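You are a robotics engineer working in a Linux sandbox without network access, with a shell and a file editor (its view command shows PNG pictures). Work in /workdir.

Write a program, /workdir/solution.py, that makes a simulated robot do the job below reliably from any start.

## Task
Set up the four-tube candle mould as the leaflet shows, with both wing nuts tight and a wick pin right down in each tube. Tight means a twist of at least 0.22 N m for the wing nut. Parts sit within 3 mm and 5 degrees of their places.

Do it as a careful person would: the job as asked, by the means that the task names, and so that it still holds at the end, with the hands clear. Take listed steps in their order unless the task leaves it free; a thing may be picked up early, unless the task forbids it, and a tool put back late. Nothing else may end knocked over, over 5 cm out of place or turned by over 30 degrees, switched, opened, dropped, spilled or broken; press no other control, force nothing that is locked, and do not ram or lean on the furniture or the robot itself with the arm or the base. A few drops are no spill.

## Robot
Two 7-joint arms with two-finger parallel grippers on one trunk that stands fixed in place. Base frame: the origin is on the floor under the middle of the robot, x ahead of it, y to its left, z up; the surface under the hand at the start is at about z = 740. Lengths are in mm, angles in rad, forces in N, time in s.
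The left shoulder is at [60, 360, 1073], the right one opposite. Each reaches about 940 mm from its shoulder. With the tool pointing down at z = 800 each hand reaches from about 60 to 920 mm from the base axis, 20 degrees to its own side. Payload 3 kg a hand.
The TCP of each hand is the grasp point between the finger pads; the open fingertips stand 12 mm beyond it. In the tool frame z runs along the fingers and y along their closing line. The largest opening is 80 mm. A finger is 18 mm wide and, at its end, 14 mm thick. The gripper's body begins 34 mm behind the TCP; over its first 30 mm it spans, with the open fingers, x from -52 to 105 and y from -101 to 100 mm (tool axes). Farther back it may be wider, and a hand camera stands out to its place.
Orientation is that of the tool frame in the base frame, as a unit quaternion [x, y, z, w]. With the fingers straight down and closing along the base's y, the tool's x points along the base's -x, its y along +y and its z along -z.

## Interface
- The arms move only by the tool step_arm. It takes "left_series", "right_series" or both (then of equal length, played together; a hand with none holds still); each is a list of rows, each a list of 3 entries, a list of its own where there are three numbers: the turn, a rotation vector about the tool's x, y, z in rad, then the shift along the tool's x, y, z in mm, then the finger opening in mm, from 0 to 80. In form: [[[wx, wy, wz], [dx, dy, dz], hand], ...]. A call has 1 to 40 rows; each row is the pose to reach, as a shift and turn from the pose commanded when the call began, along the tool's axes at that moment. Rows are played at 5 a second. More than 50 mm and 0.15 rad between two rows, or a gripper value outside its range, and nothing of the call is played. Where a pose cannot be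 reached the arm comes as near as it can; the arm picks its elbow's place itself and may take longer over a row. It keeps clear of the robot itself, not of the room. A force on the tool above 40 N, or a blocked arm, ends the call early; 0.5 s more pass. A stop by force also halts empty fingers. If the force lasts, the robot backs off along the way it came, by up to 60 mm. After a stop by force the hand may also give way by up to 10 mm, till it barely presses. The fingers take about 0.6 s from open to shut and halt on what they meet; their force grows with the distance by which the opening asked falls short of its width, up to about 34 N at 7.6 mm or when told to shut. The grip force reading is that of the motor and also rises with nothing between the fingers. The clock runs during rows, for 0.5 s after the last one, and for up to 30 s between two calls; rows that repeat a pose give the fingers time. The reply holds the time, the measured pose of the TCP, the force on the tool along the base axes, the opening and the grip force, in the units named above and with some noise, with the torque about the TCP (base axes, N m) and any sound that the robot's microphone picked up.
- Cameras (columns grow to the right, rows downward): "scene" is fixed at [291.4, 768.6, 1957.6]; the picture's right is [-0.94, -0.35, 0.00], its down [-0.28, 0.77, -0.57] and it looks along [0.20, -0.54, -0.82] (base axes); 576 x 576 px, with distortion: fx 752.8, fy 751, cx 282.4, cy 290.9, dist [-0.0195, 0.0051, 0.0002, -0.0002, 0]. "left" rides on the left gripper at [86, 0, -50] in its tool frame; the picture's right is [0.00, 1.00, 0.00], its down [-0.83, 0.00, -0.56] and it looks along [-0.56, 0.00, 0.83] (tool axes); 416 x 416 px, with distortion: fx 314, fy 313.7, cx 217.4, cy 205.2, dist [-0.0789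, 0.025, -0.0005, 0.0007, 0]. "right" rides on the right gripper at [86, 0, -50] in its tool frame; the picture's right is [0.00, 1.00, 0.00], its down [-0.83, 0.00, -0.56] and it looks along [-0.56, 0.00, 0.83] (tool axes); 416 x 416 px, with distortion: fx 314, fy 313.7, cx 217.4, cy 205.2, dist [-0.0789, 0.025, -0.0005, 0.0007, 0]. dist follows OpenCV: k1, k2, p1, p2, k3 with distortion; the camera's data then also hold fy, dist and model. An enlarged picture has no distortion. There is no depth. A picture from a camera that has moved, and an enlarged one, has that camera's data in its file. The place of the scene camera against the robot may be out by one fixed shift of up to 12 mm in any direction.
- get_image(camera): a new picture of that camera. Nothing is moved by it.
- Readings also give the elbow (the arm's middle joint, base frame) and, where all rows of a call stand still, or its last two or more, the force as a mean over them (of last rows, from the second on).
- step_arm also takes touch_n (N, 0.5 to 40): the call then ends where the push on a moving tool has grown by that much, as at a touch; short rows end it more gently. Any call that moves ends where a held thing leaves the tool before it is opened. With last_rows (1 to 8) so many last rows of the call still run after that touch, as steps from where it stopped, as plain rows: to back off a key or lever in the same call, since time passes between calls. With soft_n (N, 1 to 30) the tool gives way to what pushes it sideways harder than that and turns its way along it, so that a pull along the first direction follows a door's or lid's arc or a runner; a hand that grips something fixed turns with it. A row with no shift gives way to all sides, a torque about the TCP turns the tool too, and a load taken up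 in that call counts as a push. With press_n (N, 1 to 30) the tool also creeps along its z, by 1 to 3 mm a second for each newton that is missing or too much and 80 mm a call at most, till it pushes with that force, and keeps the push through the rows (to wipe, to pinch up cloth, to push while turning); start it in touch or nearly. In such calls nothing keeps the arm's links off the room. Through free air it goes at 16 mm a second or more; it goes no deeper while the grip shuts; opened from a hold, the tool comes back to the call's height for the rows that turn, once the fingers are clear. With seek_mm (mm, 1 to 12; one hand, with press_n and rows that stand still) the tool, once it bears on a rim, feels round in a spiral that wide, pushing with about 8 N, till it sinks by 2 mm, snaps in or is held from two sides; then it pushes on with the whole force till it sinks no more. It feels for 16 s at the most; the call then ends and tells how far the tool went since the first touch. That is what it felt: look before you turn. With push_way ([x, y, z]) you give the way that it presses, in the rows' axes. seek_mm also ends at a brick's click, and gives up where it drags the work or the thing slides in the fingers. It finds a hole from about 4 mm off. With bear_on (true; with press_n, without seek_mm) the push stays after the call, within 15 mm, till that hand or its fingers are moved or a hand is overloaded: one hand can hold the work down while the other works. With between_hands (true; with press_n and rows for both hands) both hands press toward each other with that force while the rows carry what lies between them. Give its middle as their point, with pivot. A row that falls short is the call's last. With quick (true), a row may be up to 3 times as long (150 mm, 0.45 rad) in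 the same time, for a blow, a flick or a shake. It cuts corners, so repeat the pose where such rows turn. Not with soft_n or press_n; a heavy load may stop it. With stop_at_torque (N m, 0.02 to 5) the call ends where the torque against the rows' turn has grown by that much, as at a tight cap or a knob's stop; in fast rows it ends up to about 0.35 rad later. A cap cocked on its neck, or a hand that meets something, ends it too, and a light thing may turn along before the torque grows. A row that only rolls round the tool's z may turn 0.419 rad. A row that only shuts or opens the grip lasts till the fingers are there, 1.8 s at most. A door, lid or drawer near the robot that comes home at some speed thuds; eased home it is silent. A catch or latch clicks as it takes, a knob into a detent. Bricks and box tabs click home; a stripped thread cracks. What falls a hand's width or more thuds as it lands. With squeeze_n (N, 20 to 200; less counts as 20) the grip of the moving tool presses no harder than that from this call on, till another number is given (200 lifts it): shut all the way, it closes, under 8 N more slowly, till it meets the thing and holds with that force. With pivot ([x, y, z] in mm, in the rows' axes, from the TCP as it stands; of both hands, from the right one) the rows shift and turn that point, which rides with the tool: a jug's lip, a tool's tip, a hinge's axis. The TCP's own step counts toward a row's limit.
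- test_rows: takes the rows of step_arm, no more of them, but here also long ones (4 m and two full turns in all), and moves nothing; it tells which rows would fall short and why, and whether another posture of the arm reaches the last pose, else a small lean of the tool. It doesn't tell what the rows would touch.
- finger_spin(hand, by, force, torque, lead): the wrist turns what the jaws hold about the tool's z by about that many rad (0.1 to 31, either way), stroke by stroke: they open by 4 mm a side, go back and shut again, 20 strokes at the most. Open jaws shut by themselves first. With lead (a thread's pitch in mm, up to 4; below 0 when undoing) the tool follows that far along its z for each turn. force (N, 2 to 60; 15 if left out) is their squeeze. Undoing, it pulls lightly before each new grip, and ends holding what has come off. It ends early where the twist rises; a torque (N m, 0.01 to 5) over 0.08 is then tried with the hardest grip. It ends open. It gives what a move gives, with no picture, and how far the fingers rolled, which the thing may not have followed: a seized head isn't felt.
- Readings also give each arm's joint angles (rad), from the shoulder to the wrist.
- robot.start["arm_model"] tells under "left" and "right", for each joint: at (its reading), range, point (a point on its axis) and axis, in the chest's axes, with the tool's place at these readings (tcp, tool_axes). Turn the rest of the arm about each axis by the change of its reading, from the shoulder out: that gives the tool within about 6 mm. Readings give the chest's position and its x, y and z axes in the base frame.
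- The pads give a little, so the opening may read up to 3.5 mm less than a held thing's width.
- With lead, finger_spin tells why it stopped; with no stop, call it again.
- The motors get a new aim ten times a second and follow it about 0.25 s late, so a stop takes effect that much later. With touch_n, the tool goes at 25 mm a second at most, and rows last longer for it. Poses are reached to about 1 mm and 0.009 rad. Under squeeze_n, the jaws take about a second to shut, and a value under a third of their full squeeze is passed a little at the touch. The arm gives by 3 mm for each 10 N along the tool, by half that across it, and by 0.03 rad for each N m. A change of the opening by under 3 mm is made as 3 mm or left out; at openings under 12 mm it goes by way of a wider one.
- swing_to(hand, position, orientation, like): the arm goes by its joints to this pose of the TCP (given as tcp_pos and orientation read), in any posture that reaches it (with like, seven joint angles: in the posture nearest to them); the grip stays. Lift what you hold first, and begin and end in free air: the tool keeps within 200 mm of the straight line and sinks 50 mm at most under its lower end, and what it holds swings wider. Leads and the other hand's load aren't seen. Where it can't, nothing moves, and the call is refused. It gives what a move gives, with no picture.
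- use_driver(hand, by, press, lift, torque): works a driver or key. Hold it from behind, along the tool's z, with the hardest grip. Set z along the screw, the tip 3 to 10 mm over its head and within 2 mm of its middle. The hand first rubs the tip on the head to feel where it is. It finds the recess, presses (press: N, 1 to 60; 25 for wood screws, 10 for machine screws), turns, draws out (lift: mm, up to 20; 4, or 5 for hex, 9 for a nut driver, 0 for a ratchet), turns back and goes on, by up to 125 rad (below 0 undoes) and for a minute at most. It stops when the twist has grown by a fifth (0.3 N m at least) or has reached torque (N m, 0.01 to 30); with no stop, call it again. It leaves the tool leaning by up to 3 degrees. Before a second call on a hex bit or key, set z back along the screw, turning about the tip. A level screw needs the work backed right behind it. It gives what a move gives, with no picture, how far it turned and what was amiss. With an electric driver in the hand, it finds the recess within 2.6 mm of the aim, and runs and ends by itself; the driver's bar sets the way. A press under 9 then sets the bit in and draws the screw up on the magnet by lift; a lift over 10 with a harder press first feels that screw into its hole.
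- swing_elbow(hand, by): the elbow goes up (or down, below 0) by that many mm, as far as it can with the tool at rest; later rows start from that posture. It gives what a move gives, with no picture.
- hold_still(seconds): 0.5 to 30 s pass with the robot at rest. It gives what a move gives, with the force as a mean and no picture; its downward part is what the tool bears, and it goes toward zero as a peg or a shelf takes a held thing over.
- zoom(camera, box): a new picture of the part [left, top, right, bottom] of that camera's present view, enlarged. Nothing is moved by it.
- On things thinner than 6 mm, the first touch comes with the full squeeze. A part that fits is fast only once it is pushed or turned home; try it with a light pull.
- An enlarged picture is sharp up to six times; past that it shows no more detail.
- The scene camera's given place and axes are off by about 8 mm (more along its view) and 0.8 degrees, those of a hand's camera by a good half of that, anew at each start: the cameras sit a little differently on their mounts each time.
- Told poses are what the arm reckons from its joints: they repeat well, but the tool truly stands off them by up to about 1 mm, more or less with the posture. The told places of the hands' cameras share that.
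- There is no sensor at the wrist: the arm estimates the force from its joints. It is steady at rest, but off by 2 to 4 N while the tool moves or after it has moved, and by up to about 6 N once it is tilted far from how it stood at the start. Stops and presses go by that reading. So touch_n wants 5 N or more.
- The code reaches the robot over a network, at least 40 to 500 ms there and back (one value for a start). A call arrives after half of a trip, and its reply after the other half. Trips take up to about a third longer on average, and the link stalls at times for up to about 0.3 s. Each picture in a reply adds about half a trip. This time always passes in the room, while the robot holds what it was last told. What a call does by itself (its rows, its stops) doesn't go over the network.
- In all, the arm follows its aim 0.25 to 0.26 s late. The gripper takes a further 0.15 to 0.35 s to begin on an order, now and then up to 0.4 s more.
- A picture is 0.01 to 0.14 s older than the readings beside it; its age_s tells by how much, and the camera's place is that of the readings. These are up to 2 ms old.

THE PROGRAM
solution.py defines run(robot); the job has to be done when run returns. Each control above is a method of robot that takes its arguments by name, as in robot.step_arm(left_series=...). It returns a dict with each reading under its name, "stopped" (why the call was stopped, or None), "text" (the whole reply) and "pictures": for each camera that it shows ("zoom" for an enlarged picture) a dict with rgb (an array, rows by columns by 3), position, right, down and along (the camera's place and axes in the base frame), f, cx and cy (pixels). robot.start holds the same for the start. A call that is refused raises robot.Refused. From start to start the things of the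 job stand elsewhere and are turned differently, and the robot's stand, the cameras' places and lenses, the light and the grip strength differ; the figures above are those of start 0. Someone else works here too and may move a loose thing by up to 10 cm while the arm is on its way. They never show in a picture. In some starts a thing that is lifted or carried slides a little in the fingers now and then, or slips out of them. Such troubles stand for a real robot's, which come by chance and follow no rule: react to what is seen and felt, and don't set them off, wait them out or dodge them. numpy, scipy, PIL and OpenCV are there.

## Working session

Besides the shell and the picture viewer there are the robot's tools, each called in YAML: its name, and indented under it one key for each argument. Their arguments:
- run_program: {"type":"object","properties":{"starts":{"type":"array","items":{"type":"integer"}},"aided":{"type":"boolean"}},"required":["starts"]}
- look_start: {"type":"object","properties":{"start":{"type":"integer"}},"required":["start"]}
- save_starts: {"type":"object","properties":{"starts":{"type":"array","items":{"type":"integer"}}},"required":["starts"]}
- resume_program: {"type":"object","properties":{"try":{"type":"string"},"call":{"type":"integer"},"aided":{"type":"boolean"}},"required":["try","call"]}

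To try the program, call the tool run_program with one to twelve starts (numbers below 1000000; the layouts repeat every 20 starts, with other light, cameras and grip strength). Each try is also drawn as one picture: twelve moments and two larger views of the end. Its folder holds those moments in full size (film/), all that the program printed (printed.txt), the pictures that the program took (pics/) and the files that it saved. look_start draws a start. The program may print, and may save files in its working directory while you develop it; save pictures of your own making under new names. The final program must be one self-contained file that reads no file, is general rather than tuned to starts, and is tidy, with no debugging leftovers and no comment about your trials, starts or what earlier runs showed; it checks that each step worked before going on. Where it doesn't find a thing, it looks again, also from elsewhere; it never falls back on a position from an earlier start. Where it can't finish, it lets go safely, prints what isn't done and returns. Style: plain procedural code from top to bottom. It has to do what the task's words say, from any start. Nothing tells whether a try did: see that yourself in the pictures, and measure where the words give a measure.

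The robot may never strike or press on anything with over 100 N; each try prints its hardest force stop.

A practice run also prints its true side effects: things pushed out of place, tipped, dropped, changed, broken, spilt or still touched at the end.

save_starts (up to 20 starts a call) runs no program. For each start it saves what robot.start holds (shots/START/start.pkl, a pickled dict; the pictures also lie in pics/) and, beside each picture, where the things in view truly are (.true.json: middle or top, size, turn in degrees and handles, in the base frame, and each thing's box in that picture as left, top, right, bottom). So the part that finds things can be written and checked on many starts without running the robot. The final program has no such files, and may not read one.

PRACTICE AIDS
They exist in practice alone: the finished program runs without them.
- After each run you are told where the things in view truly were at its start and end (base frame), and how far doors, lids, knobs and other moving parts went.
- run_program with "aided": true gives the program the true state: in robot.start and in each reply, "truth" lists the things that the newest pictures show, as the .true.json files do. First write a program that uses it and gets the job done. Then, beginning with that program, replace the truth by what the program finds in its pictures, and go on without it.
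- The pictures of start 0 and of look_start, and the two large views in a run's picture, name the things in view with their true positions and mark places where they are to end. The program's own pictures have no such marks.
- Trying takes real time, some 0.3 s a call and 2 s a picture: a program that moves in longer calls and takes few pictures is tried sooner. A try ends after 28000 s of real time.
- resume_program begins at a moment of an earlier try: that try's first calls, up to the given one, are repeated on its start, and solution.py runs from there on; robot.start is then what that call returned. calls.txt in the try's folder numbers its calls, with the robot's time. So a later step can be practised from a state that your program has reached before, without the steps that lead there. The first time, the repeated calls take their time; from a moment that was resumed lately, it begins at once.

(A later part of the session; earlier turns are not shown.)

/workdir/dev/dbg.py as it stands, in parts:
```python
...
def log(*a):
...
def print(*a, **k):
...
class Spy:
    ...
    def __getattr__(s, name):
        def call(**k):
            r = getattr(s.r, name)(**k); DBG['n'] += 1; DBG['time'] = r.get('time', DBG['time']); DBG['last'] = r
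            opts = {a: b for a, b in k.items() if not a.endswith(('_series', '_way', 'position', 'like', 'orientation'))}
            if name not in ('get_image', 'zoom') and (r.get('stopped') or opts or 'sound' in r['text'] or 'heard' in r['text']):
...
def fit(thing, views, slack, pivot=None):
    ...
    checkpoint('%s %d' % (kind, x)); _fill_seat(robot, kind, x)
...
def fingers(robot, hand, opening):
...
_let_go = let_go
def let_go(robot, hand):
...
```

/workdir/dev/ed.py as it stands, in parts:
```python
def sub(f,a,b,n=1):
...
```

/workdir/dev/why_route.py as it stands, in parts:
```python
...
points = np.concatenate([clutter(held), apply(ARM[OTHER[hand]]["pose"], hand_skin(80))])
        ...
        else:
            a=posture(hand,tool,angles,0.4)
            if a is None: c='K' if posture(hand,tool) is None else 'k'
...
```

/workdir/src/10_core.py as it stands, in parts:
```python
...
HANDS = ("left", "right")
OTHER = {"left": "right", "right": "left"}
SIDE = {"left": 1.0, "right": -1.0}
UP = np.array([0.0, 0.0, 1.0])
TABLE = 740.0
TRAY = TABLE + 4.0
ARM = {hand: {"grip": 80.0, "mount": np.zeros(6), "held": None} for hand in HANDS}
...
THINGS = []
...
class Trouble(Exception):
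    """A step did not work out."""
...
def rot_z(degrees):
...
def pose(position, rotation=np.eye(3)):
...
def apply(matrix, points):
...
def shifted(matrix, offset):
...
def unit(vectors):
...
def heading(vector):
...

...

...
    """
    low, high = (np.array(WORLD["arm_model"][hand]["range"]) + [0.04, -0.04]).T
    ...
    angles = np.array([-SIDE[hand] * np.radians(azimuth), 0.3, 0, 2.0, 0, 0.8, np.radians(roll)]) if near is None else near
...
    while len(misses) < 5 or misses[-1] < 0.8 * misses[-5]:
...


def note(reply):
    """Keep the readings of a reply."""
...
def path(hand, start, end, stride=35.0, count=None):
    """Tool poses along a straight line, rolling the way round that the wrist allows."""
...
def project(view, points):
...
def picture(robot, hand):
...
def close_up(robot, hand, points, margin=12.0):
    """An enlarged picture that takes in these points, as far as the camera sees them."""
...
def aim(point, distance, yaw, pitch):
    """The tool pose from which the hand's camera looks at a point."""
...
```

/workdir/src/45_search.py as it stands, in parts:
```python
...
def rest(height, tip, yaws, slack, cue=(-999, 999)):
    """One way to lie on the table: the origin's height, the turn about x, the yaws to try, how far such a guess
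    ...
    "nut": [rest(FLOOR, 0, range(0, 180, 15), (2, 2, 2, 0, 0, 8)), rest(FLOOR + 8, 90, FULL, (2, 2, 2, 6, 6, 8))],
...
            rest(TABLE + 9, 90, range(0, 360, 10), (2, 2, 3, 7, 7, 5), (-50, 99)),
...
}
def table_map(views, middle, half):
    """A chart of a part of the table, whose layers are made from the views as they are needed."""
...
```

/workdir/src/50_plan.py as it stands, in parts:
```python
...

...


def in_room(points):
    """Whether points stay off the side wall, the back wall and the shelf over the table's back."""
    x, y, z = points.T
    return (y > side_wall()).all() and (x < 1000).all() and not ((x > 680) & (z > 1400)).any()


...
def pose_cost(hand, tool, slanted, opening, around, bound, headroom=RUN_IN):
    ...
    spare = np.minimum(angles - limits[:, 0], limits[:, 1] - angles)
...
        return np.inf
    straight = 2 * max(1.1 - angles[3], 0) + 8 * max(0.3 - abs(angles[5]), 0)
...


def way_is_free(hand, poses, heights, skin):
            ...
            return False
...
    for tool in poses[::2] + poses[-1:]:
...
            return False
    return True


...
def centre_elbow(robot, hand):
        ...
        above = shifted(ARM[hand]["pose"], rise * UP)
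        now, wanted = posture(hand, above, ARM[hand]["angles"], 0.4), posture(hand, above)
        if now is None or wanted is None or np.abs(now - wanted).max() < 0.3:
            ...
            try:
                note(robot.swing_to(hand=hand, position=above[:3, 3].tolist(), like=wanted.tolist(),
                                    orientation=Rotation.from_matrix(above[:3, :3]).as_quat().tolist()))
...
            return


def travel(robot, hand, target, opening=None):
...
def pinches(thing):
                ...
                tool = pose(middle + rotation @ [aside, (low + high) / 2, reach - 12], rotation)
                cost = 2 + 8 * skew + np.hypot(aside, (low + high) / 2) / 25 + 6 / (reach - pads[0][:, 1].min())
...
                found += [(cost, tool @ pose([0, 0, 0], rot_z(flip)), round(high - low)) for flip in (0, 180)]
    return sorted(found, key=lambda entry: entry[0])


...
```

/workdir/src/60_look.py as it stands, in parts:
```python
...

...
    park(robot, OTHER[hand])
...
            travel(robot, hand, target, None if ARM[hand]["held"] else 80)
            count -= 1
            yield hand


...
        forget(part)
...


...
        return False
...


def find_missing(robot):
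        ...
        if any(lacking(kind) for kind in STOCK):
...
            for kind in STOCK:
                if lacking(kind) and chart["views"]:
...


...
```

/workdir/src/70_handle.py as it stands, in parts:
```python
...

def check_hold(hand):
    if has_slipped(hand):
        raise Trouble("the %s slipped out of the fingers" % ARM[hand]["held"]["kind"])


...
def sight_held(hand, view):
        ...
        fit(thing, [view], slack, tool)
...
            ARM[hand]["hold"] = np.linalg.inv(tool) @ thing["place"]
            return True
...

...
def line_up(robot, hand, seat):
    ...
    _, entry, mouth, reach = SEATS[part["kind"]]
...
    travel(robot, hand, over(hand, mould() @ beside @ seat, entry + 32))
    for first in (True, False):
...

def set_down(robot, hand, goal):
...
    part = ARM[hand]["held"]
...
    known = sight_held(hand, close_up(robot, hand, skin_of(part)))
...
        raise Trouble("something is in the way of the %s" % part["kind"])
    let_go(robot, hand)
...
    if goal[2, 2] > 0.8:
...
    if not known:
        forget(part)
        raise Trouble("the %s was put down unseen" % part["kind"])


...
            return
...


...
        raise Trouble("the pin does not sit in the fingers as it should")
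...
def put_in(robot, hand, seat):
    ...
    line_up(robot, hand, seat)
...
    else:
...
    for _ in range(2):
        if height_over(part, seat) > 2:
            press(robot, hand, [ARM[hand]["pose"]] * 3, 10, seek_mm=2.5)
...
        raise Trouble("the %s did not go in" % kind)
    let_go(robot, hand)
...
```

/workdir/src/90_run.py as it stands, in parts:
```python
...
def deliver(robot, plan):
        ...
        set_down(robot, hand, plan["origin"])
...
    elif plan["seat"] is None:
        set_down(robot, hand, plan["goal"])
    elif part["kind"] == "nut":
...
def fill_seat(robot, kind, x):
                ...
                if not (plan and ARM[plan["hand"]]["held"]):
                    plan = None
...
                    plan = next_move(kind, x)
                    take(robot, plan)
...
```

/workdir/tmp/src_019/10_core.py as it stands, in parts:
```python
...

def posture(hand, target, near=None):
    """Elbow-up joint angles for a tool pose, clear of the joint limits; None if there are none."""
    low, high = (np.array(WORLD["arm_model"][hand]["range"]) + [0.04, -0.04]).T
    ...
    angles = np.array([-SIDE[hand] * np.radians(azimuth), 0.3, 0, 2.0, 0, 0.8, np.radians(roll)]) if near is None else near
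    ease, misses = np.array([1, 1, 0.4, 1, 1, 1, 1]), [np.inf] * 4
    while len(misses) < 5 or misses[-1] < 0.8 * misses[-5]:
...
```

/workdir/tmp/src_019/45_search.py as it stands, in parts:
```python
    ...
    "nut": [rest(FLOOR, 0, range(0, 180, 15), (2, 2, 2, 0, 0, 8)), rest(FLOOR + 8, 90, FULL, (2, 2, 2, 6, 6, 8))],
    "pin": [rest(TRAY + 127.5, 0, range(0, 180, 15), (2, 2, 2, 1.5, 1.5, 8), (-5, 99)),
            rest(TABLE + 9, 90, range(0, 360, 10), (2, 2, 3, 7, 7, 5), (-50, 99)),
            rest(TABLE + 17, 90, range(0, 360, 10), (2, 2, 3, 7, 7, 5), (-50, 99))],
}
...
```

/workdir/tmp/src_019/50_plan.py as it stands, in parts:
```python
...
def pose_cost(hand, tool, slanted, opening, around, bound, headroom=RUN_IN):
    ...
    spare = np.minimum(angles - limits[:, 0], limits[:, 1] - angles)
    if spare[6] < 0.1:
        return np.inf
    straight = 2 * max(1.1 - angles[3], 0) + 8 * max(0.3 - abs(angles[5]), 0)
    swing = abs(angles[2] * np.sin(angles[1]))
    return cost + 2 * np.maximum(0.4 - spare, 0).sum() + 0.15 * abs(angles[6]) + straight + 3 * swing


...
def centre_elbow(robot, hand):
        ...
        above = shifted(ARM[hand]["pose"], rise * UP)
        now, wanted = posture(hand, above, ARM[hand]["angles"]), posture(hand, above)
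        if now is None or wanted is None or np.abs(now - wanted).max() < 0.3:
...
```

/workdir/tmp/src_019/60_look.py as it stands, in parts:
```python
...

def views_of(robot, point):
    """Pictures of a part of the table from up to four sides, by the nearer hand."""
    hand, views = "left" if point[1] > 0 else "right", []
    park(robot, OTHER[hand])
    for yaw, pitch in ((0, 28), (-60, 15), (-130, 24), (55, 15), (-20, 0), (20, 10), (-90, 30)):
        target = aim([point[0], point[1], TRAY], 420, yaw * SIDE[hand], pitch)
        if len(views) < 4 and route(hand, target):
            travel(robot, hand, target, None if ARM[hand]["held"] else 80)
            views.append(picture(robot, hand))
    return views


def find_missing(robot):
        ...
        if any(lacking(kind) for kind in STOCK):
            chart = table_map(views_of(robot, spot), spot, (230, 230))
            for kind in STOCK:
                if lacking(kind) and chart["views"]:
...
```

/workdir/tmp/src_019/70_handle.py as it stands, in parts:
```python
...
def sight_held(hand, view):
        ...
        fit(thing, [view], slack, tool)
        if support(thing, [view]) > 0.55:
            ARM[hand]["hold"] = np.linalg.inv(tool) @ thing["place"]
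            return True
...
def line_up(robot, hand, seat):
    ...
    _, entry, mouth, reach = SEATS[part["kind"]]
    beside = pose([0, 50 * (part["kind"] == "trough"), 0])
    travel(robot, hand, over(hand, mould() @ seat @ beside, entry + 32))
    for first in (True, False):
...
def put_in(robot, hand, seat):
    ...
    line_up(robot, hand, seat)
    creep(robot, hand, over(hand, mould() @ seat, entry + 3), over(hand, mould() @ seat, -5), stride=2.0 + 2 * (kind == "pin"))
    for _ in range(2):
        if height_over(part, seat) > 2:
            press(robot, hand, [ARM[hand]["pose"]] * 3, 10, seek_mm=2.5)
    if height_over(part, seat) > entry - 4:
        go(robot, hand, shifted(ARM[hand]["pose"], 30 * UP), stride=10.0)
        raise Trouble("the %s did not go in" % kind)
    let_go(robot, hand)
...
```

```bash
cd /workdir; export OMP_NUM_THREADS=1 OPENBLAS_NUM_THREADS=1; python3 - <<'E'
import sys; sys.path.insert(0,'dev')
from ed import sub
f='src/10_core.py'
sub(f,'''def posture(hand, target, near=None):
    """Elbow-up joint angles for a tool pose, clear of the joint limits; None if there are none."""''','''def posture(hand, target, near=None, swivel=0.0):
    """Joint angles for a tool pose, clear of the joint limits; None if there are none.

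    The elbow is on top, unless the search sets out from angles near by, or swivel lets it wander sideways.
    """''')
sub(f,'np.array([1, 1, 0.4, 1, 1, 1, 1])','np.array([1, 1, swivel, 1, 1, 1, 1])')
f='src/50_plan.py'
sub(f,'''    if spare[6] < 0.1:
        return np.inf
    straight = 2 * max(1.1 - angles[3], 0) + 8 * max(0.3 - abs(angles[5]), 0)
    swing = abs(angles[2] * np.sin(angles[1]))
    return cost + 2 * np.maximum(0.4 - spare, 0).sum() + 0.15 * abs(angles[6]) + straight + 3 * swing
''','''    if spare[6] < 0.15:
        return np.inf
    straight = 2 * max(1.1 - angles[3], 0) + 8 * max(0.3 - abs(angles[5]), 0)
    return cost + 4 * np.maximum(0.45 - spare, 0).sum() + 0.15 * abs(angles[6]) + straight
''')
sub(f,'''def in_room(points):
    """Whether points stay off the side wall, the back wall and the shelf over the table's back."""
    x, y, z = points.T
    side = min([-530] + [tray["place"][1, 3] - 255 for tray in things("right tray")])
    return (y > side).all()''','''def side_wall():
    return min([-530] + [tray["place"][1, 3] - 255 for tray in things("right tray")])


def in_room(points):
    """Whether points stay off the side wall, the back wall and the shelf over the table's back."""
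    x, y, z = points.T
    return (y > side_wall()).all()''')
sub(f,'''    for tool in poses[::2] + poses[-1:]:
        angles = posture(hand, tool, angles)
        if angles is None or not (clear_of(heights, arm_skin(hand, angles)) and in_room(arm_skin(hand, angles))):
''','''    leeway = [0, max(side_wall() + 10 - arm_skin(hand, angles)[:, 1].min(), 0), 0]
    for tool in poses[::2] + poses[-1:]:
        angles = posture(hand, tool, angles, 0.4)
        if angles is None or not (clear_of(heights, arm_skin(hand, angles)) and in_room(arm_skin(hand, angles) + leeway)):
''')
sub(f,'posture(hand, above, ARM[hand]["angles"]), posture','posture(hand, above, ARM[hand]["angles"], 0.4), posture')
sub(f,'''            note(robot.swing_to(hand=hand, position=above[:3, 3].tolist(), like=wanted.tolist(),
                                orientation=Rotation.from_matrix(above[:3, :3]).as_quat().tolist()))
            return
''','''            try:
                note(robot.swing_to(hand=hand, position=above[:3, 3].tolist(), like=wanted.tolist(),
                                    orientation=Rotation.from_matrix(above[:3, :3]).as_quat().tolist()))
            except robot.Refused:
                print("The %s elbow stays where it is." % hand)
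            return
''')
sub(f,'''+ 6 / (reach - pads[0][:, 1].min())
''','''+ 6 / (reach - pads[0][:, 1].min())
                cost += 6 * (high - low < 3.5)
''')
f='src/45_search.py'
sub(f,'''    "pin": [rest(TRAY + 127.5, 0, range(0, 180, 15), (2, 2, 2, 1.5, 1.5, 8), (-5, 99)),
''','''    "pin": [rest(TRAY + 129, 0, range(0, 180, 15), (2, 2, 3, 1.5, 1.5, 8), (-5, 99)),
''')
sub(f,'''            rest(TABLE + 17, 90, range(0, 360, 10), (2, 2, 3, 7, 7, 5), (-50, 99))],''','''            rest(TABLE + 17, 90, range(0, 360, 10), (2, 2, 3, 7, 7, 5), (-50, 99)),
            rest(TABLE + 154, 0, range(0, 180, 15), (2, 2, 4, 4, 4, 8), (-5, 99))],''')
f='src/60_look.py'
sub(f,'''def views_of(robot, point):
    """Pictures of a part of the table from up to four sides, by the nearer hand."""
    hand, views = "left" if point[1] > 0 else "right", []
    park(robot, OTHER[hand])
    for yaw, pitch in ((0, 28), (-60, 15), (-130, 24), (55, 15), (-20, 0), (20, 10), (-90, 30)):
        target = aim([point[0], point[1], TRAY], 420, yaw * SIDE[hand], pitch)
        if len(views) < 4 and route(hand, target):
            travel(robot, hand, target, None if ARM[hand]["held"] else 80)
            views.append(picture(robot, hand))
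    return views
''','''def stations(robot, point, distance, count):
    """Aim the nearer hand's camera at a point on the table from so many sides, giving the hand at each."""
    hand = "left" if point[1] > 0 else "right"
    park(robot, OTHER[hand])
    for yaw, pitch in ((0, 28), (-70, 15), (-130, 24), (55, 15), (-20, 0), (20, 10), (-90, 30)):
        target = aim([point[0], point[1], TRAY], distance, yaw * SIDE[hand], pitch)
        if count and route(hand, target):
            travel(robot, hand, target, None if ARM[hand]["held"] else 80)
            count -= 1
            yield hand


def look_closely(robot, part):
    """See exactly how a fallen part lies, from two sides."""
    views = [close_up(robot, hand, skin_of(part), 20) for hand in stations(robot, middle_of(part), 330, 2)]
    for slack in ((3, 3, 3, 5, 5, 12), (1, 1, 1, 2, 2, 5)):
        fit(part, views, slack, part["place"])
    if views and support(part, views) < 0.45:
        forget(part)
        raise Trouble("the %s is not where it was thought to lie" % part["kind"])
    part.update(slack=(2, 2, 2, 1.5, 1.5, 2), studied=True)


def has_gone(thing, views):
    """Whether pictures that take in a loose thing's place show that it is not there."""
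    if thing["kind"] in ("frame", "leaflet") or "seat" in thing or any(ARM[hand]["held"] is thing for hand in HANDS):
        return False
    views = [view for view in views if in_sight(view, project(view, skin_of(thing))).mean() > 0.9]
    return sum(len(outline_in(view, thing)[0]) > 25 for view in views) > 1 and support(thing, views) < 0.25
''')
sub(f,'''            chart = table_map(views_of(robot, spot), spot, (230, 230))
''','''            chart = table_map([picture(robot, hand) for hand in stations(robot, spot, 420, 4)], spot, (230, 230))
            THINGS[:] = [thing for thing in THINGS if not has_gone(thing, chart["views"])]
''')
f='src/70_handle.py'
sub(f,'''    check_hold(hand)
    for slack in''','''    check_hold(hand)
    if thing["kind"] == "pin":
        view = dict(view, focus=apply(thing["place"], 10 * UP), reach=50)
    for slack in''')
sub(f,'''        if support(thing, [view]) > 0.55:
            ARM''','''        if support(thing, [view]) > 0.53:
            ARM''')
sub(f,'''    beside = pose([0, 50 * (part["kind"] == "trough"), 0])
''','''    inward = np.sign(mould()[:2, 1] @ ([60, 360 * SIDE[hand]] - mould()[:2, 3]))
    beside = pose([0, 50 * inward * (part["kind"] == "trough"), 0])
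''')
sub(f,'mould() @ seat @ beside','mould() @ beside @ seat')
sub(f,'''def set_down(robot, hand, goal):
    """Put the held part down for the time being: on the table, or an upright pin into a tube."""
    part = ARM[hand]["held"]
    in_tube = part["kind"] == "pin" and goal[2, 2] > 0.8
    entry = SEATS["pin"][1] if in_tube else 0.0
    travel(robot, hand, over(hand, goal, entry + 32))
    known = sight_held(hand, close_up(robot, hand, skin_of(part)))
    if in_tube and not known:
        raise Trouble("the pin does not sit in the fingers as it should")
    creep(robot, hand, over(hand, goal, entry + 10), over(hand, goal, 0 if in_tube else -3), stride=4.0)
    if known and part["place"][2, 3] > goal[2, 3] + (25 if in_tube else 8):
        go(robot, hand, over(hand, goal, entry + 32), stride=15.0)
        raise Trouble("something is in the way of the %s" % part["kind"])
    let_go(robot, hand)
    if not known:
        forget(part)
        raise Trouble("the %s was put down unseen" % part["kind"])
    part["place"], part["slack"] = goal, (4, 4, 4, 8, 8, 8)
    if goal[2, 2] > 0.8:
        floor = TABLE + SEATS["pin"][0] if in_tube else floor_at(goal[:3, 3])
        part["place"] = pose([goal[0, 3], goal[1, 3], floor], rot_z(heading(goal[:3, 0])))
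        part["slack"] = (4, 4, 4 * in_tube, in_tube, in_tube, 0 if part["kind"] in TURNED else 12)
''','''def set_down(robot, hand, goal):
    """Put the held part down on the table for the time being."""
    part = ARM[hand]["held"]
    travel(robot, hand, over(hand, goal, 32))
    known = sight_held(hand, close_up(robot, hand, skin_of(part)))
    creep(robot, hand, over(hand, goal, 10), over(hand, goal, -3), stride=4.0)
    if known and skin_of(part)[:, 2].min() > floor_at(goal[:3, 3]) + 12:
        go(robot, hand, over(hand, goal, 32), stride=15.0)
        raise Trouble("something is in the way of the %s" % part["kind"])
    let_go(robot, hand)
    part.update(place=goal, slack=(4, 4, 4, 8, 8, 8), studied=False)
    if goal[2, 2] > 0.8:
        part["place"] = pose([goal[0, 3], goal[1, 3], floor_at(goal[:3, 3])], rot_z(heading(goal[:3, 0])))
        part["slack"] = (4, 4, 0, 0, 0, 0 if part["kind"] in TURNED else 12)
    if not known:
        forget(part)
        raise Trouble("the %s was put down unseen" % part["kind"])


def feed_pin(robot, hand, goal):
    """Lower the held pin to a place in a tube; if its tip lands beside the former's funnel, try to either side."""
    pin, seat = ARM[hand]["held"], seat_of("pin", 0)
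    level = shifted(goal, (mould() @ seat - goal)[2, 3] * UP)
    across = unit(np.cross(ARM[hand]["pose"][:3, 1], UP))
    for offset in (0, 7, -7, 12, -12):
        aside, height = shifted(level, offset * across), height_over(pin, seat)
        creep(robot, hand, over(hand, aside, height), over(hand, aside, 14), over(hand, goal, 0), stride=4.0)
        if height_over(pin, seat) < 16.5:
            return
        go(robot, hand, shifted(ARM[hand]["pose"], 10 * UP), stride=5.0)
    go(robot, hand, over(hand, level, height_over(pin, seat)), over(hand, level, SEATS["pin"][1] + 32), stride=10.0)
    raise Trouble("the pin did not find its way into the former")


def stand_in_tube(robot, hand, goal):
    """Stand a pin that is held from the side in a tube, from where it can be taken from above."""
    pin = ARM[hand]["held"]
    travel(robot, hand, over(hand, goal, SEATS["pin"][1] + 22))
    if not sight_held(hand, close_up(robot, hand, skin_of(pin))):
        raise Trouble("the pin does not sit in the fingers as it should")
    feed_pin(robot, hand, goal)
    let_go(robot, hand)
    pin["place"] = pose([goal[0, 3], goal[1, 3], mould()[2, 3] + SEATS["pin"][0]], rot_z(heading(goal[:3, 0])))
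    pin["slack"] = (4, 4, 4, 1, 1, 12)
''')
sub(f,'''    creep(robot, hand, over(hand, mould() @ seat, entry + 3), over(hand, mould() @ seat, -5), stride=2.0 + 2 * (kind == "pin"))
    for _ in range(2):
        if height_over(part, seat) > 2:
            press(robot, hand, [ARM[hand]["pose"]] * 3, 10, seek_mm=2.5)
    if height_over(part, seat) > entry - 4:
        go(robot, hand, shifted(ARM[hand]["pose"], 30 * UP), stride=10.0)
''','''    if kind == "pin":
        feed_pin(robot, hand, shifted(mould() @ seat, -5 * UP))
    else:
        creep(robot, hand, over(hand, mould() @ seat, entry + 3), over(hand, mould() @ seat, -5))
    for _ in range(2):
        if height_over(part, seat) > 2:
            press(robot, hand, [ARM[hand]["pose"]] * 3, 10, seek_mm=2.5)
    if height_over(part, seat) > (6 if kind == "pin" else entry - 4):
        go(robot, hand, shifted(ARM[hand]["pose"], (entry + 25 - height_over(part, seat)) * UP), stride=10.0)
''')
f='src/90_run.py'
sub(f,'''    elif plan["seat"] is None:
        set_down''','''    elif plan["seat"] is None and part["kind"] == "pin" and plan["goal"][2, 2] > 0.8:
        stand_in_tube(robot, hand, plan["goal"])
    elif plan["seat"] is None:
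        set_down''')
sub(f,'''                    plan = next_move''','''                    plan = None
                    for part in things(kind):
                        if not upright(part) and not part.get("studied"):
                            look_closely(robot, part)
                    plan = next_move''')
f='dev/dbg.py'
sub(f,'''_let_go = let_go''','''_fingers = fingers
def fingers(robot, hand, opening):
    _fingers(robot, hand, opening)
    if opening == 0 and not 11 < ARM[hand]['opening'] < 19: log('  shut', ARM[hand]['opening'])
_let_go = let_go''')
sub(f,"if not a.endswith(('_series', '_way'))}","if not a.endswith(('_series', '_way', 'position', 'like', 'orientation'))}")
sub('dev/why_route.py','posture(hand,tool,angles)','posture(hand,tool,angles,0.4)')
E
dev/build.sh; cat tmp/plan_all.txt | sort -n | grep -c . ; python3 dev/t_plan.py "list(range(20))" > tmp/plan_all.txt 2>&1; sort -n tmp/plan_all.txt
```

```text
1776 solution.py
50
Still running in the background as job /tmp/bash_jobs.1000/9d3ff9f9ccf9 (pid 19122).
```

```bash
cd /workdir; ps aux | grep t_plan | head -4; sort -n tmp/plan_all.txt | cut -c1-260
```

```text
agent    19470  0.0  0.0   4320  2648 ?        S    02:50   0:00 grep t_plan
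1 94s nuL8.5/6s ~nuR11.1/12sP13>24^89 ~nuR10.9/16>48^24 nuL4.4/0 ~piR11.4/16>89^0
2 143s ~spR10.7/23sP18 nuR3.7/12 nuR10.0/0s ~piR10.5/0P37>8^89 ~piR6.6/38>52^0
3 1029s ~nuR11.1/0P41 ~nuR0.3/0 ~nuR0.3/0 ~nuR0.3/0 ~nuR12.5/12P32>21^89 ~nuR4.5/14>14^89 ~nuR4.5/14>14^89 ~nuR4.5/14>14^89 spacerLOOP nuR0.1/0 ~nuR11.6/16>48^24 nuR0.6/6 ~piR11.7/0P37>2^89 ~piR8.0/42>48^0
4 104s spR11.4/31s nuR3.3/12 ~nuR8.5/3>0^89 ~nuR12.0/37>27^24 nuR0.3/0
5 107s spR9.7/20s ~nuR11.8/23P37>25^89 nuR10.1/0s ~nuR11.7/37>27^24 nuR2.3/12
6 108s nuR3.3/12 ~nuR7.6/5>0^89 ~nuR10.5/16>48^24 nuR0.7/6 ~piR7.5/45>47^0
7 55s nuR2.7/12 nuR8.8/0s ~piR7.3/2>89^0
8 65s nuR3.3/12 nuR9.8/0s ~piR6.4/7>80^0
9 210s ~foL7.2/23P40 ~spL16.4/23sP18 nuR2.0/12 nuR6.0/0 ~piR7.5/0P4>4^89 ~piR8.5/23>65^0
10 82s nuR4.4/12 nuR10.1/0s ~piR10.1/12P37>13^89 ~piR8.1/31>58^0
11 168s spR8.6/6 spL11.5/12s nuR8.7/0s ~nuR10.0/0P39>1^89 ~nuR3.0/0>0^89 ~nuR11.9/17>44^29 nuL7.2/20 ~piR7.2/3>89^0
12 235s ~spR2.4/12 nuR5.0/6 ~nuR10.4/41>27^18 nuL4.1/0 ~piR7.9/0P4>2^89 ~piR9.5/37>52^0
13 139s spR10.3/5 ~spL10.0/6 nuR2.8/0 nuR7.0/0 ~piR15.9/2>89^0
15 210s spR9.1/6 ~spR4.8/0P18 ~nuR10.8/44>27^18 nuR1.5/6 ~nuR9.2/13>10^89 ~nuR11.7/37>27^24 nuR1.4/6 ~piR16.0/12sP4>12^89 ~piR8.0/32>58^0
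16 72s trR12.3/0 nuR3.1/12 nuR8.6/0s
17 123s ~spR7.1/12sP18 nuR3.3/12 nuR6.9/0 ~piR9.5/12P38>11^89 ~piR7.9/37>52^0
18 78s foL11.4/0s foL11.6/6 spR9.2/31s nuR2.3/12 nuR7.7/0
```

```bash
kill -- -$(cat /tmp/bash_jobs.1000/9d3ff9f9ccf9/pid) 2>/dev/null; sleep 1; ps aux | grep t_plan | head; cd /workdir; wc -l src/*; cat src/10_core.py src/15_hand.py
```

```text
agent    19496  0.0  0.0   4320  2608 ?        S    02:51   0:00 grep t_plan
  247 src/10_core.py
   10 src/15_hand.py
   76 src/20_calibrate.py
  145 src/30_parts.py
  172 src/40_sight.py
  154 src/45_search.py
  353 src/50_plan.py
  102 src/60_look.py
  224 src/70_handle.py
  121 src/75_nuts.py
   76 src/80_steps.py
   96 src/90_run.py
 1776 total
import cv2
import numpy as np
from scipy.optimize import least_squares
from scipy.spatial.transform import Rotation

HANDS = ("left", "right")
OTHER = {"left": "right", "right": "left"}
SIDE = {"left": 1.0, "right": -1.0}
UP = np.array([0.0, 0.0, 1.0])
TABLE = 740.0
TRAY = TABLE + 4.0

ARM = {hand: {"grip": 80.0, "mount": np.zeros(6), "held": None} for hand in HANDS}
WORLD = {}
THINGS = []
FAILED_POSES = []
HAND_SKINS = {}


class Trouble(Exception):
    """A step did not work out."""


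# ---------------------------------------------------------------- geometry

def turn(axis, degrees):
    return Rotation.from_rotvec(np.radians(degrees) * np.asarray(axis, float)).as_matrix()


def rot_z(degrees):
    return turn(UP, degrees)


def pose(position, rotation=np.eye(3)):
    matrix = np.eye(4)
    matrix[:3, :3], matrix[:3, 3] = rotation, position
    return matrix


def apply(matrix, points):
    return np.asarray(points, float) @ matrix[:3, :3].T + matrix[:3, 3]


def shifted(matrix, offset):
    return pose(matrix[:3, 3] + offset, matrix[:3, :3])


def unit(vectors):
    return vectors / (np.linalg.norm(vectors, axis=-1, keepdims=True) + 1e-12)


def heading(vector):
    return np.degrees(np.arctan2(vector[1], vector[0]))


def wrap(degrees, period=360.0):
    return (degrees + period / 2) % period - period / 2


def alike(first, second, millimetres, degrees):
    """Whether two poses differ by less than a distance and an angle."""
    cosine = (np.trace(first[:3, :3].T @ second[:3, :3]) - 1) / 2
    return np.linalg.norm(first[:3, 3] - second[:3, 3]) < millimetres and cosine > np.cos(np.radians(degrees))


def tool_down(yaw, pitch=0.0):
    """Fingers down; a positive pitch lifts the camera and points the fingers to its side."""
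    return rot_z(yaw) @ np.diag([-1.0, 1.0, -1.0]) @ turn([0, 1, 0], pitch)


def middle_yaw(hand, matrix):
    """The yaw at which the wrist is in the middle of its roll, at the place of a tool pose."""
    return heading(matrix[:3, 3] - [60, 360 * SIDE[hand], 0]) - 45 * SIDE[hand]


def tool_yaw(hand, matrix):
    """The yaw of a tool pose, counted within the span that the wrist can roll through."""
    middle = middle_yaw(hand, matrix)
    return middle + wrap(heading(matrix[:3, 1]) - 90 - middle)


# ---------------------------------------------------------------- arms

def forward(hand, angles):
    """The tool's pose, and each joint's axis and a point on it, at these joint angles."""
    model = WORLD["arm_model"][hand]
    turns = Rotation.from_rotvec(unit(np.array(model["axis"])) * (angles - model["at"])[:, None]).as_matrix()
    chain, axes, points = pose(WORLD["chest"]), [], []
    for axis, point, rotation in zip(model["axis"], model["point"], turns):
        axes.append(chain[:3, :3] @ axis)
        points.append(apply(chain, point))
        chain = chain @ pose(point - rotation @ point, rotation)
    return chain @ pose(model["tcp"], np.array(model["tool_axes"]).T), np.array(axes), np.array(points)


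def posture(hand, target, near=None, swivel=0.0):
    """Joint angles for a tool pose, clear of the joint limits; None if there are none.

    The elbow is on top, unless the search sets out from angles near by, or swivel lets it wander sideways.
    """
    low, high = (np.array(WORLD["arm_model"][hand]["range"]) + [0.04, -0.04]).T
    low[3] = 0.6
    azimuth = middle_yaw(hand, target) + 45 * SIDE[hand]
    roll = SIDE[hand] * (tool_yaw(hand, target) - azimuth)
    angles = np.array([-SIDE[hand] * np.radians(azimuth), 0.3, 0, 2.0, 0, 0.8, np.radians(roll)]) if near is None else near
    ease, misses = np.array([1, 1, swivel, 1, 1, 1, 1]), [np.inf] * 4
    while len(misses) < 5 or misses[-1] < 0.8 * misses[-5]:
        tool, axes, points = forward(hand, angles)
        error = np.r_[(target[:3, 3] - tool[:3, 3]) / 300,
                      Rotation.from_matrix(target[:3, :3] @ tool[:3, :3].T).as_rotvec()]
        misses.append(np.linalg.norm(error))
        if misses[-1] < 0.003:
            return angles
        free, motions = ease, np.c_[np.cross(axes, tool[:3, 3] - points) / 300, axes].T
        for _ in range(2):
            jacobian = motions * free
            step = free * (jacobian.T @ np.linalg.solve(jacobian @ jacobian.T + 0.002 * np.eye(6), error))
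            free = free * ~((angles <= low) & (step < 0) | (angles >= high) & (step > 0))
        angles = np.clip(angles + step * 0.5 / max(0.5, np.abs(step).max()), low, high)
    return None


def note(reply):
    """Keep the readings of a reply."""
    for hand in HANDS:
        rotation = Rotation.from_quat(reply[hand + "_orientation"]).as_matrix()
        ARM[hand].update(pose=pose(reply[hand + "_tcp_pos"], rotation),
                         opening=reply[hand + "_opening"],
                         force=np.array(reply[hand + "_wrist_force"]),
                         moment=np.array(reply[hand + "_moment"]),
                         angles=np.array(reply[hand + "_joint angles"]))
        if ARM[hand]["held"]:
            ARM[hand]["held"]["place"] = ARM[hand]["pose"] @ ARM[hand]["hold"]
    return reply


def path(hand, start, end, stride=35.0, count=None):
    """Tool poses along a straight line, rolling the way round that the wrist allows."""
    yaws = tool_yaw(hand, start), tool_yaw(hand, end)
    first, last = rot_z(-yaws[0]) @ start[:3, :3], rot_z(-yaws[1]) @ end[:3, :3]
    lean = Rotation.from_matrix(last @ first.T).as_rotvec()
    shift = end[:3, 3] - start[:3, 3]
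    angle = np.radians(abs(yaws[1] - yaws[0])) + np.linalg.norm(lean)
    count = count or int(np.ceil(max(1e-6, np.linalg.norm(shift) / stride, angle / 0.13)))
    return [pose(start[:3, 3] + share * shift,
                 rot_z(yaws[0] + share * (yaws[1] - yaws[0])) @ Rotation.from_rotvec(share * lean).as_matrix() @ first)
            for share in np.arange(1, count + 1) / count]


def play(robot, paths, **options):
    """Play a list of tool poses for one hand or both, and return why it stopped, if it did."""
    length = max(len(poses) for poses in paths.values())
    bases = {hand: ARM[hand]["pose"] for hand in paths}
    done = 0
    while done < length:
        series, count = {}, min(40, length - done)
        for hand, poses in paths.items():
            steps = [np.linalg.inv(bases[hand]) @ poses[min(k, len(poses) - 1)] for k in range(done, done + count)]
            turns = [Rotation.from_matrix(step[:3, :3]).as_rotvec() for step in steps]
            series[hand] = [[w.tolist(), step[:3, 3].tolist(), float(ARM[hand]["grip"])] for w, step in zip(turns, steps)]
            count = min([count] + [k + 1 for k, w in enumerate(turns) if np.linalg.norm(w) > 2.9])
        reply = note(robot.step_arm(**{hand + "_series": rows[:count] for hand, rows in series.items()}, **options))
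        if reply["stopped"]:
            return reply["stopped"]
        done += count
        bases = {hand: poses[min(done, len(poses)) - 1] for hand, poses in paths.items()}
    return None


def move(robot, hand, *targets, stride=35.0, rest=1, **options):
    """Go through the given tool poses in straight lines."""
    poses, start = [], ARM[hand]["pose"]
    for target in targets:
        poses += path(hand, start, target, stride)
        start = target
    return play(robot, {hand: poses + poses[-1:] * rest}, **options)


def is_at(hand, target, millimetres):
    return alike(ARM[hand]["pose"], target, millimetres, 3)


# ---------------------------------------------------------------- cameras

def view_of(hand, picture):
    """A picture together with the place of its camera, as told."""
    left, _, right = np.linalg.svd(np.array([picture["right"], picture["down"], picture["along"]]).T)
    return {"hand": hand, "rgb": np.asarray(picture["rgb"]), "told": pose(picture["position"], left @ right),
            "focal": np.array([picture["f"], picture.get("fy", picture["f"])]),
            "centre": np.array([picture["cx"], picture["cy"]]) - 0.5,
            "dist": np.array(picture.get("dist", np.zeros(5)), float),
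            "tool": ARM[hand]["pose"], "opening": ARM[hand]["opening"]}


def mounted(view, mount):
    """The view with its camera's true place: mount is a shift in mm and a turn in 1/300 rad."""
    return dict(view, camera=view["told"] @ pose(mount[:3], Rotation.from_rotvec(mount[3:] / 300).as_matrix()))


def project(view, points):
    local = (np.asarray(points, float) - view["camera"][:3, 3]) @ view["camera"][:3, :3]
    depth = np.maximum(local[..., 2], 1e-3)
    x, y = np.clip(local[..., 0] / depth, -1.5, 1.5), np.clip(local[..., 1] / depth, -1.5, 1.5)
    k1, k2, p1, p2, k3 = view["dist"]
    r2 = x * x + y * y
    scale = 1 + r2 * (k1 + r2 * (k2 + r2 * k3))
    bent = np.stack([x * scale + 2 * p1 * x * y + p2 * (r2 + 2 * x * x),
                     y * scale + p1 * (r2 + 2 * y * y) + 2 * p2 * x * y], -1)
    return view["centre"] + view["focal"] * bent


def rays(view, pixels):
    flat = (np.asarray(pixels, float).reshape(-1, 1, 2) - view["centre"]) / view["focal"]
    flat = cv2.undistortPoints(flat, np.eye(3), view["dist"]).reshape(-1, 2)
    return unit(np.c_[flat, np.ones(len(flat))] @ view["camera"][:3, :3].T)


def picture(robot, hand):
    return mounted(view_of(hand, robot.get_image(camera=hand)["pictures"][hand]), ARM[hand]["mount"])


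def close_up(robot, hand, points, margin=12.0):
    """An enlarged picture that takes in these points, as far as the camera sees them."""
    lens = ARM[hand]["lens"]
    now = mounted(dict(lens, told=ARM[hand]["pose"] @ np.linalg.inv(lens["tool"]) @ lens["told"]), ARM[hand]["mount"])
    size = lens["rgb"].shape[0]
    pixels = np.clip(project(now, points).reshape(-1, 2), 0, size)
    half = np.clip(np.ptp(pixels, axis=0).max() / 2 + margin, size / 12, size / 2)
    middle = np.clip((pixels.min(0) + pixels.max(0)) / 2, half, size - half)
    reply = robot.zoom(camera=hand, box=[int(round(v)) for v in np.r_[middle - half, middle + half]])
    return mounted(view_of(hand, reply["pictures"]["zoom"]), ARM[hand]["mount"])


def aim(point, distance, yaw, pitch):
    """The tool pose from which the hand's camera looks at a point."""
    rotation = tool_down(yaw, pitch)
    return pose(np.asarray(point, float) - rotation @ (np.array([86, 0, -50]) + distance * np.array([-0.5625, 0, 0.8268])),
                rotation)


def wake(robot):
    WORLD["arm_model"] = robot.start["arm_model"]
    WORLD["chest"] = np.array(robot.start["chest position"])
    note(robot.start)
    for hand in HANDS:
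        ARM[hand]["lens"] = view_of(hand, robot.start["pictures"][hand])



def hand_boxes(opening):
    """Boxes in the tool frame that hold the hand: four for the fingers, then the rest."""
    inner = opening / 2
    spans = [((-9, inner, -9), (9, inner + 14, 12)), ((-9, -inner - 14, -9), (9, -inner, 12)),
             ((-11, inner, -36), (11, inner + 27, -9)), ((-11, -inner - 27, -36), (11, -inner, -9)),
             ((-22, -103, -102), (22, 103, -34)), ((-53, -19, -80), (-20, 19, -38)),
             ((74, -17, -78), (110, 17, -38)), ((20, -12, -90), (80, 12, -55))]
    return np.array(spans, float)
```

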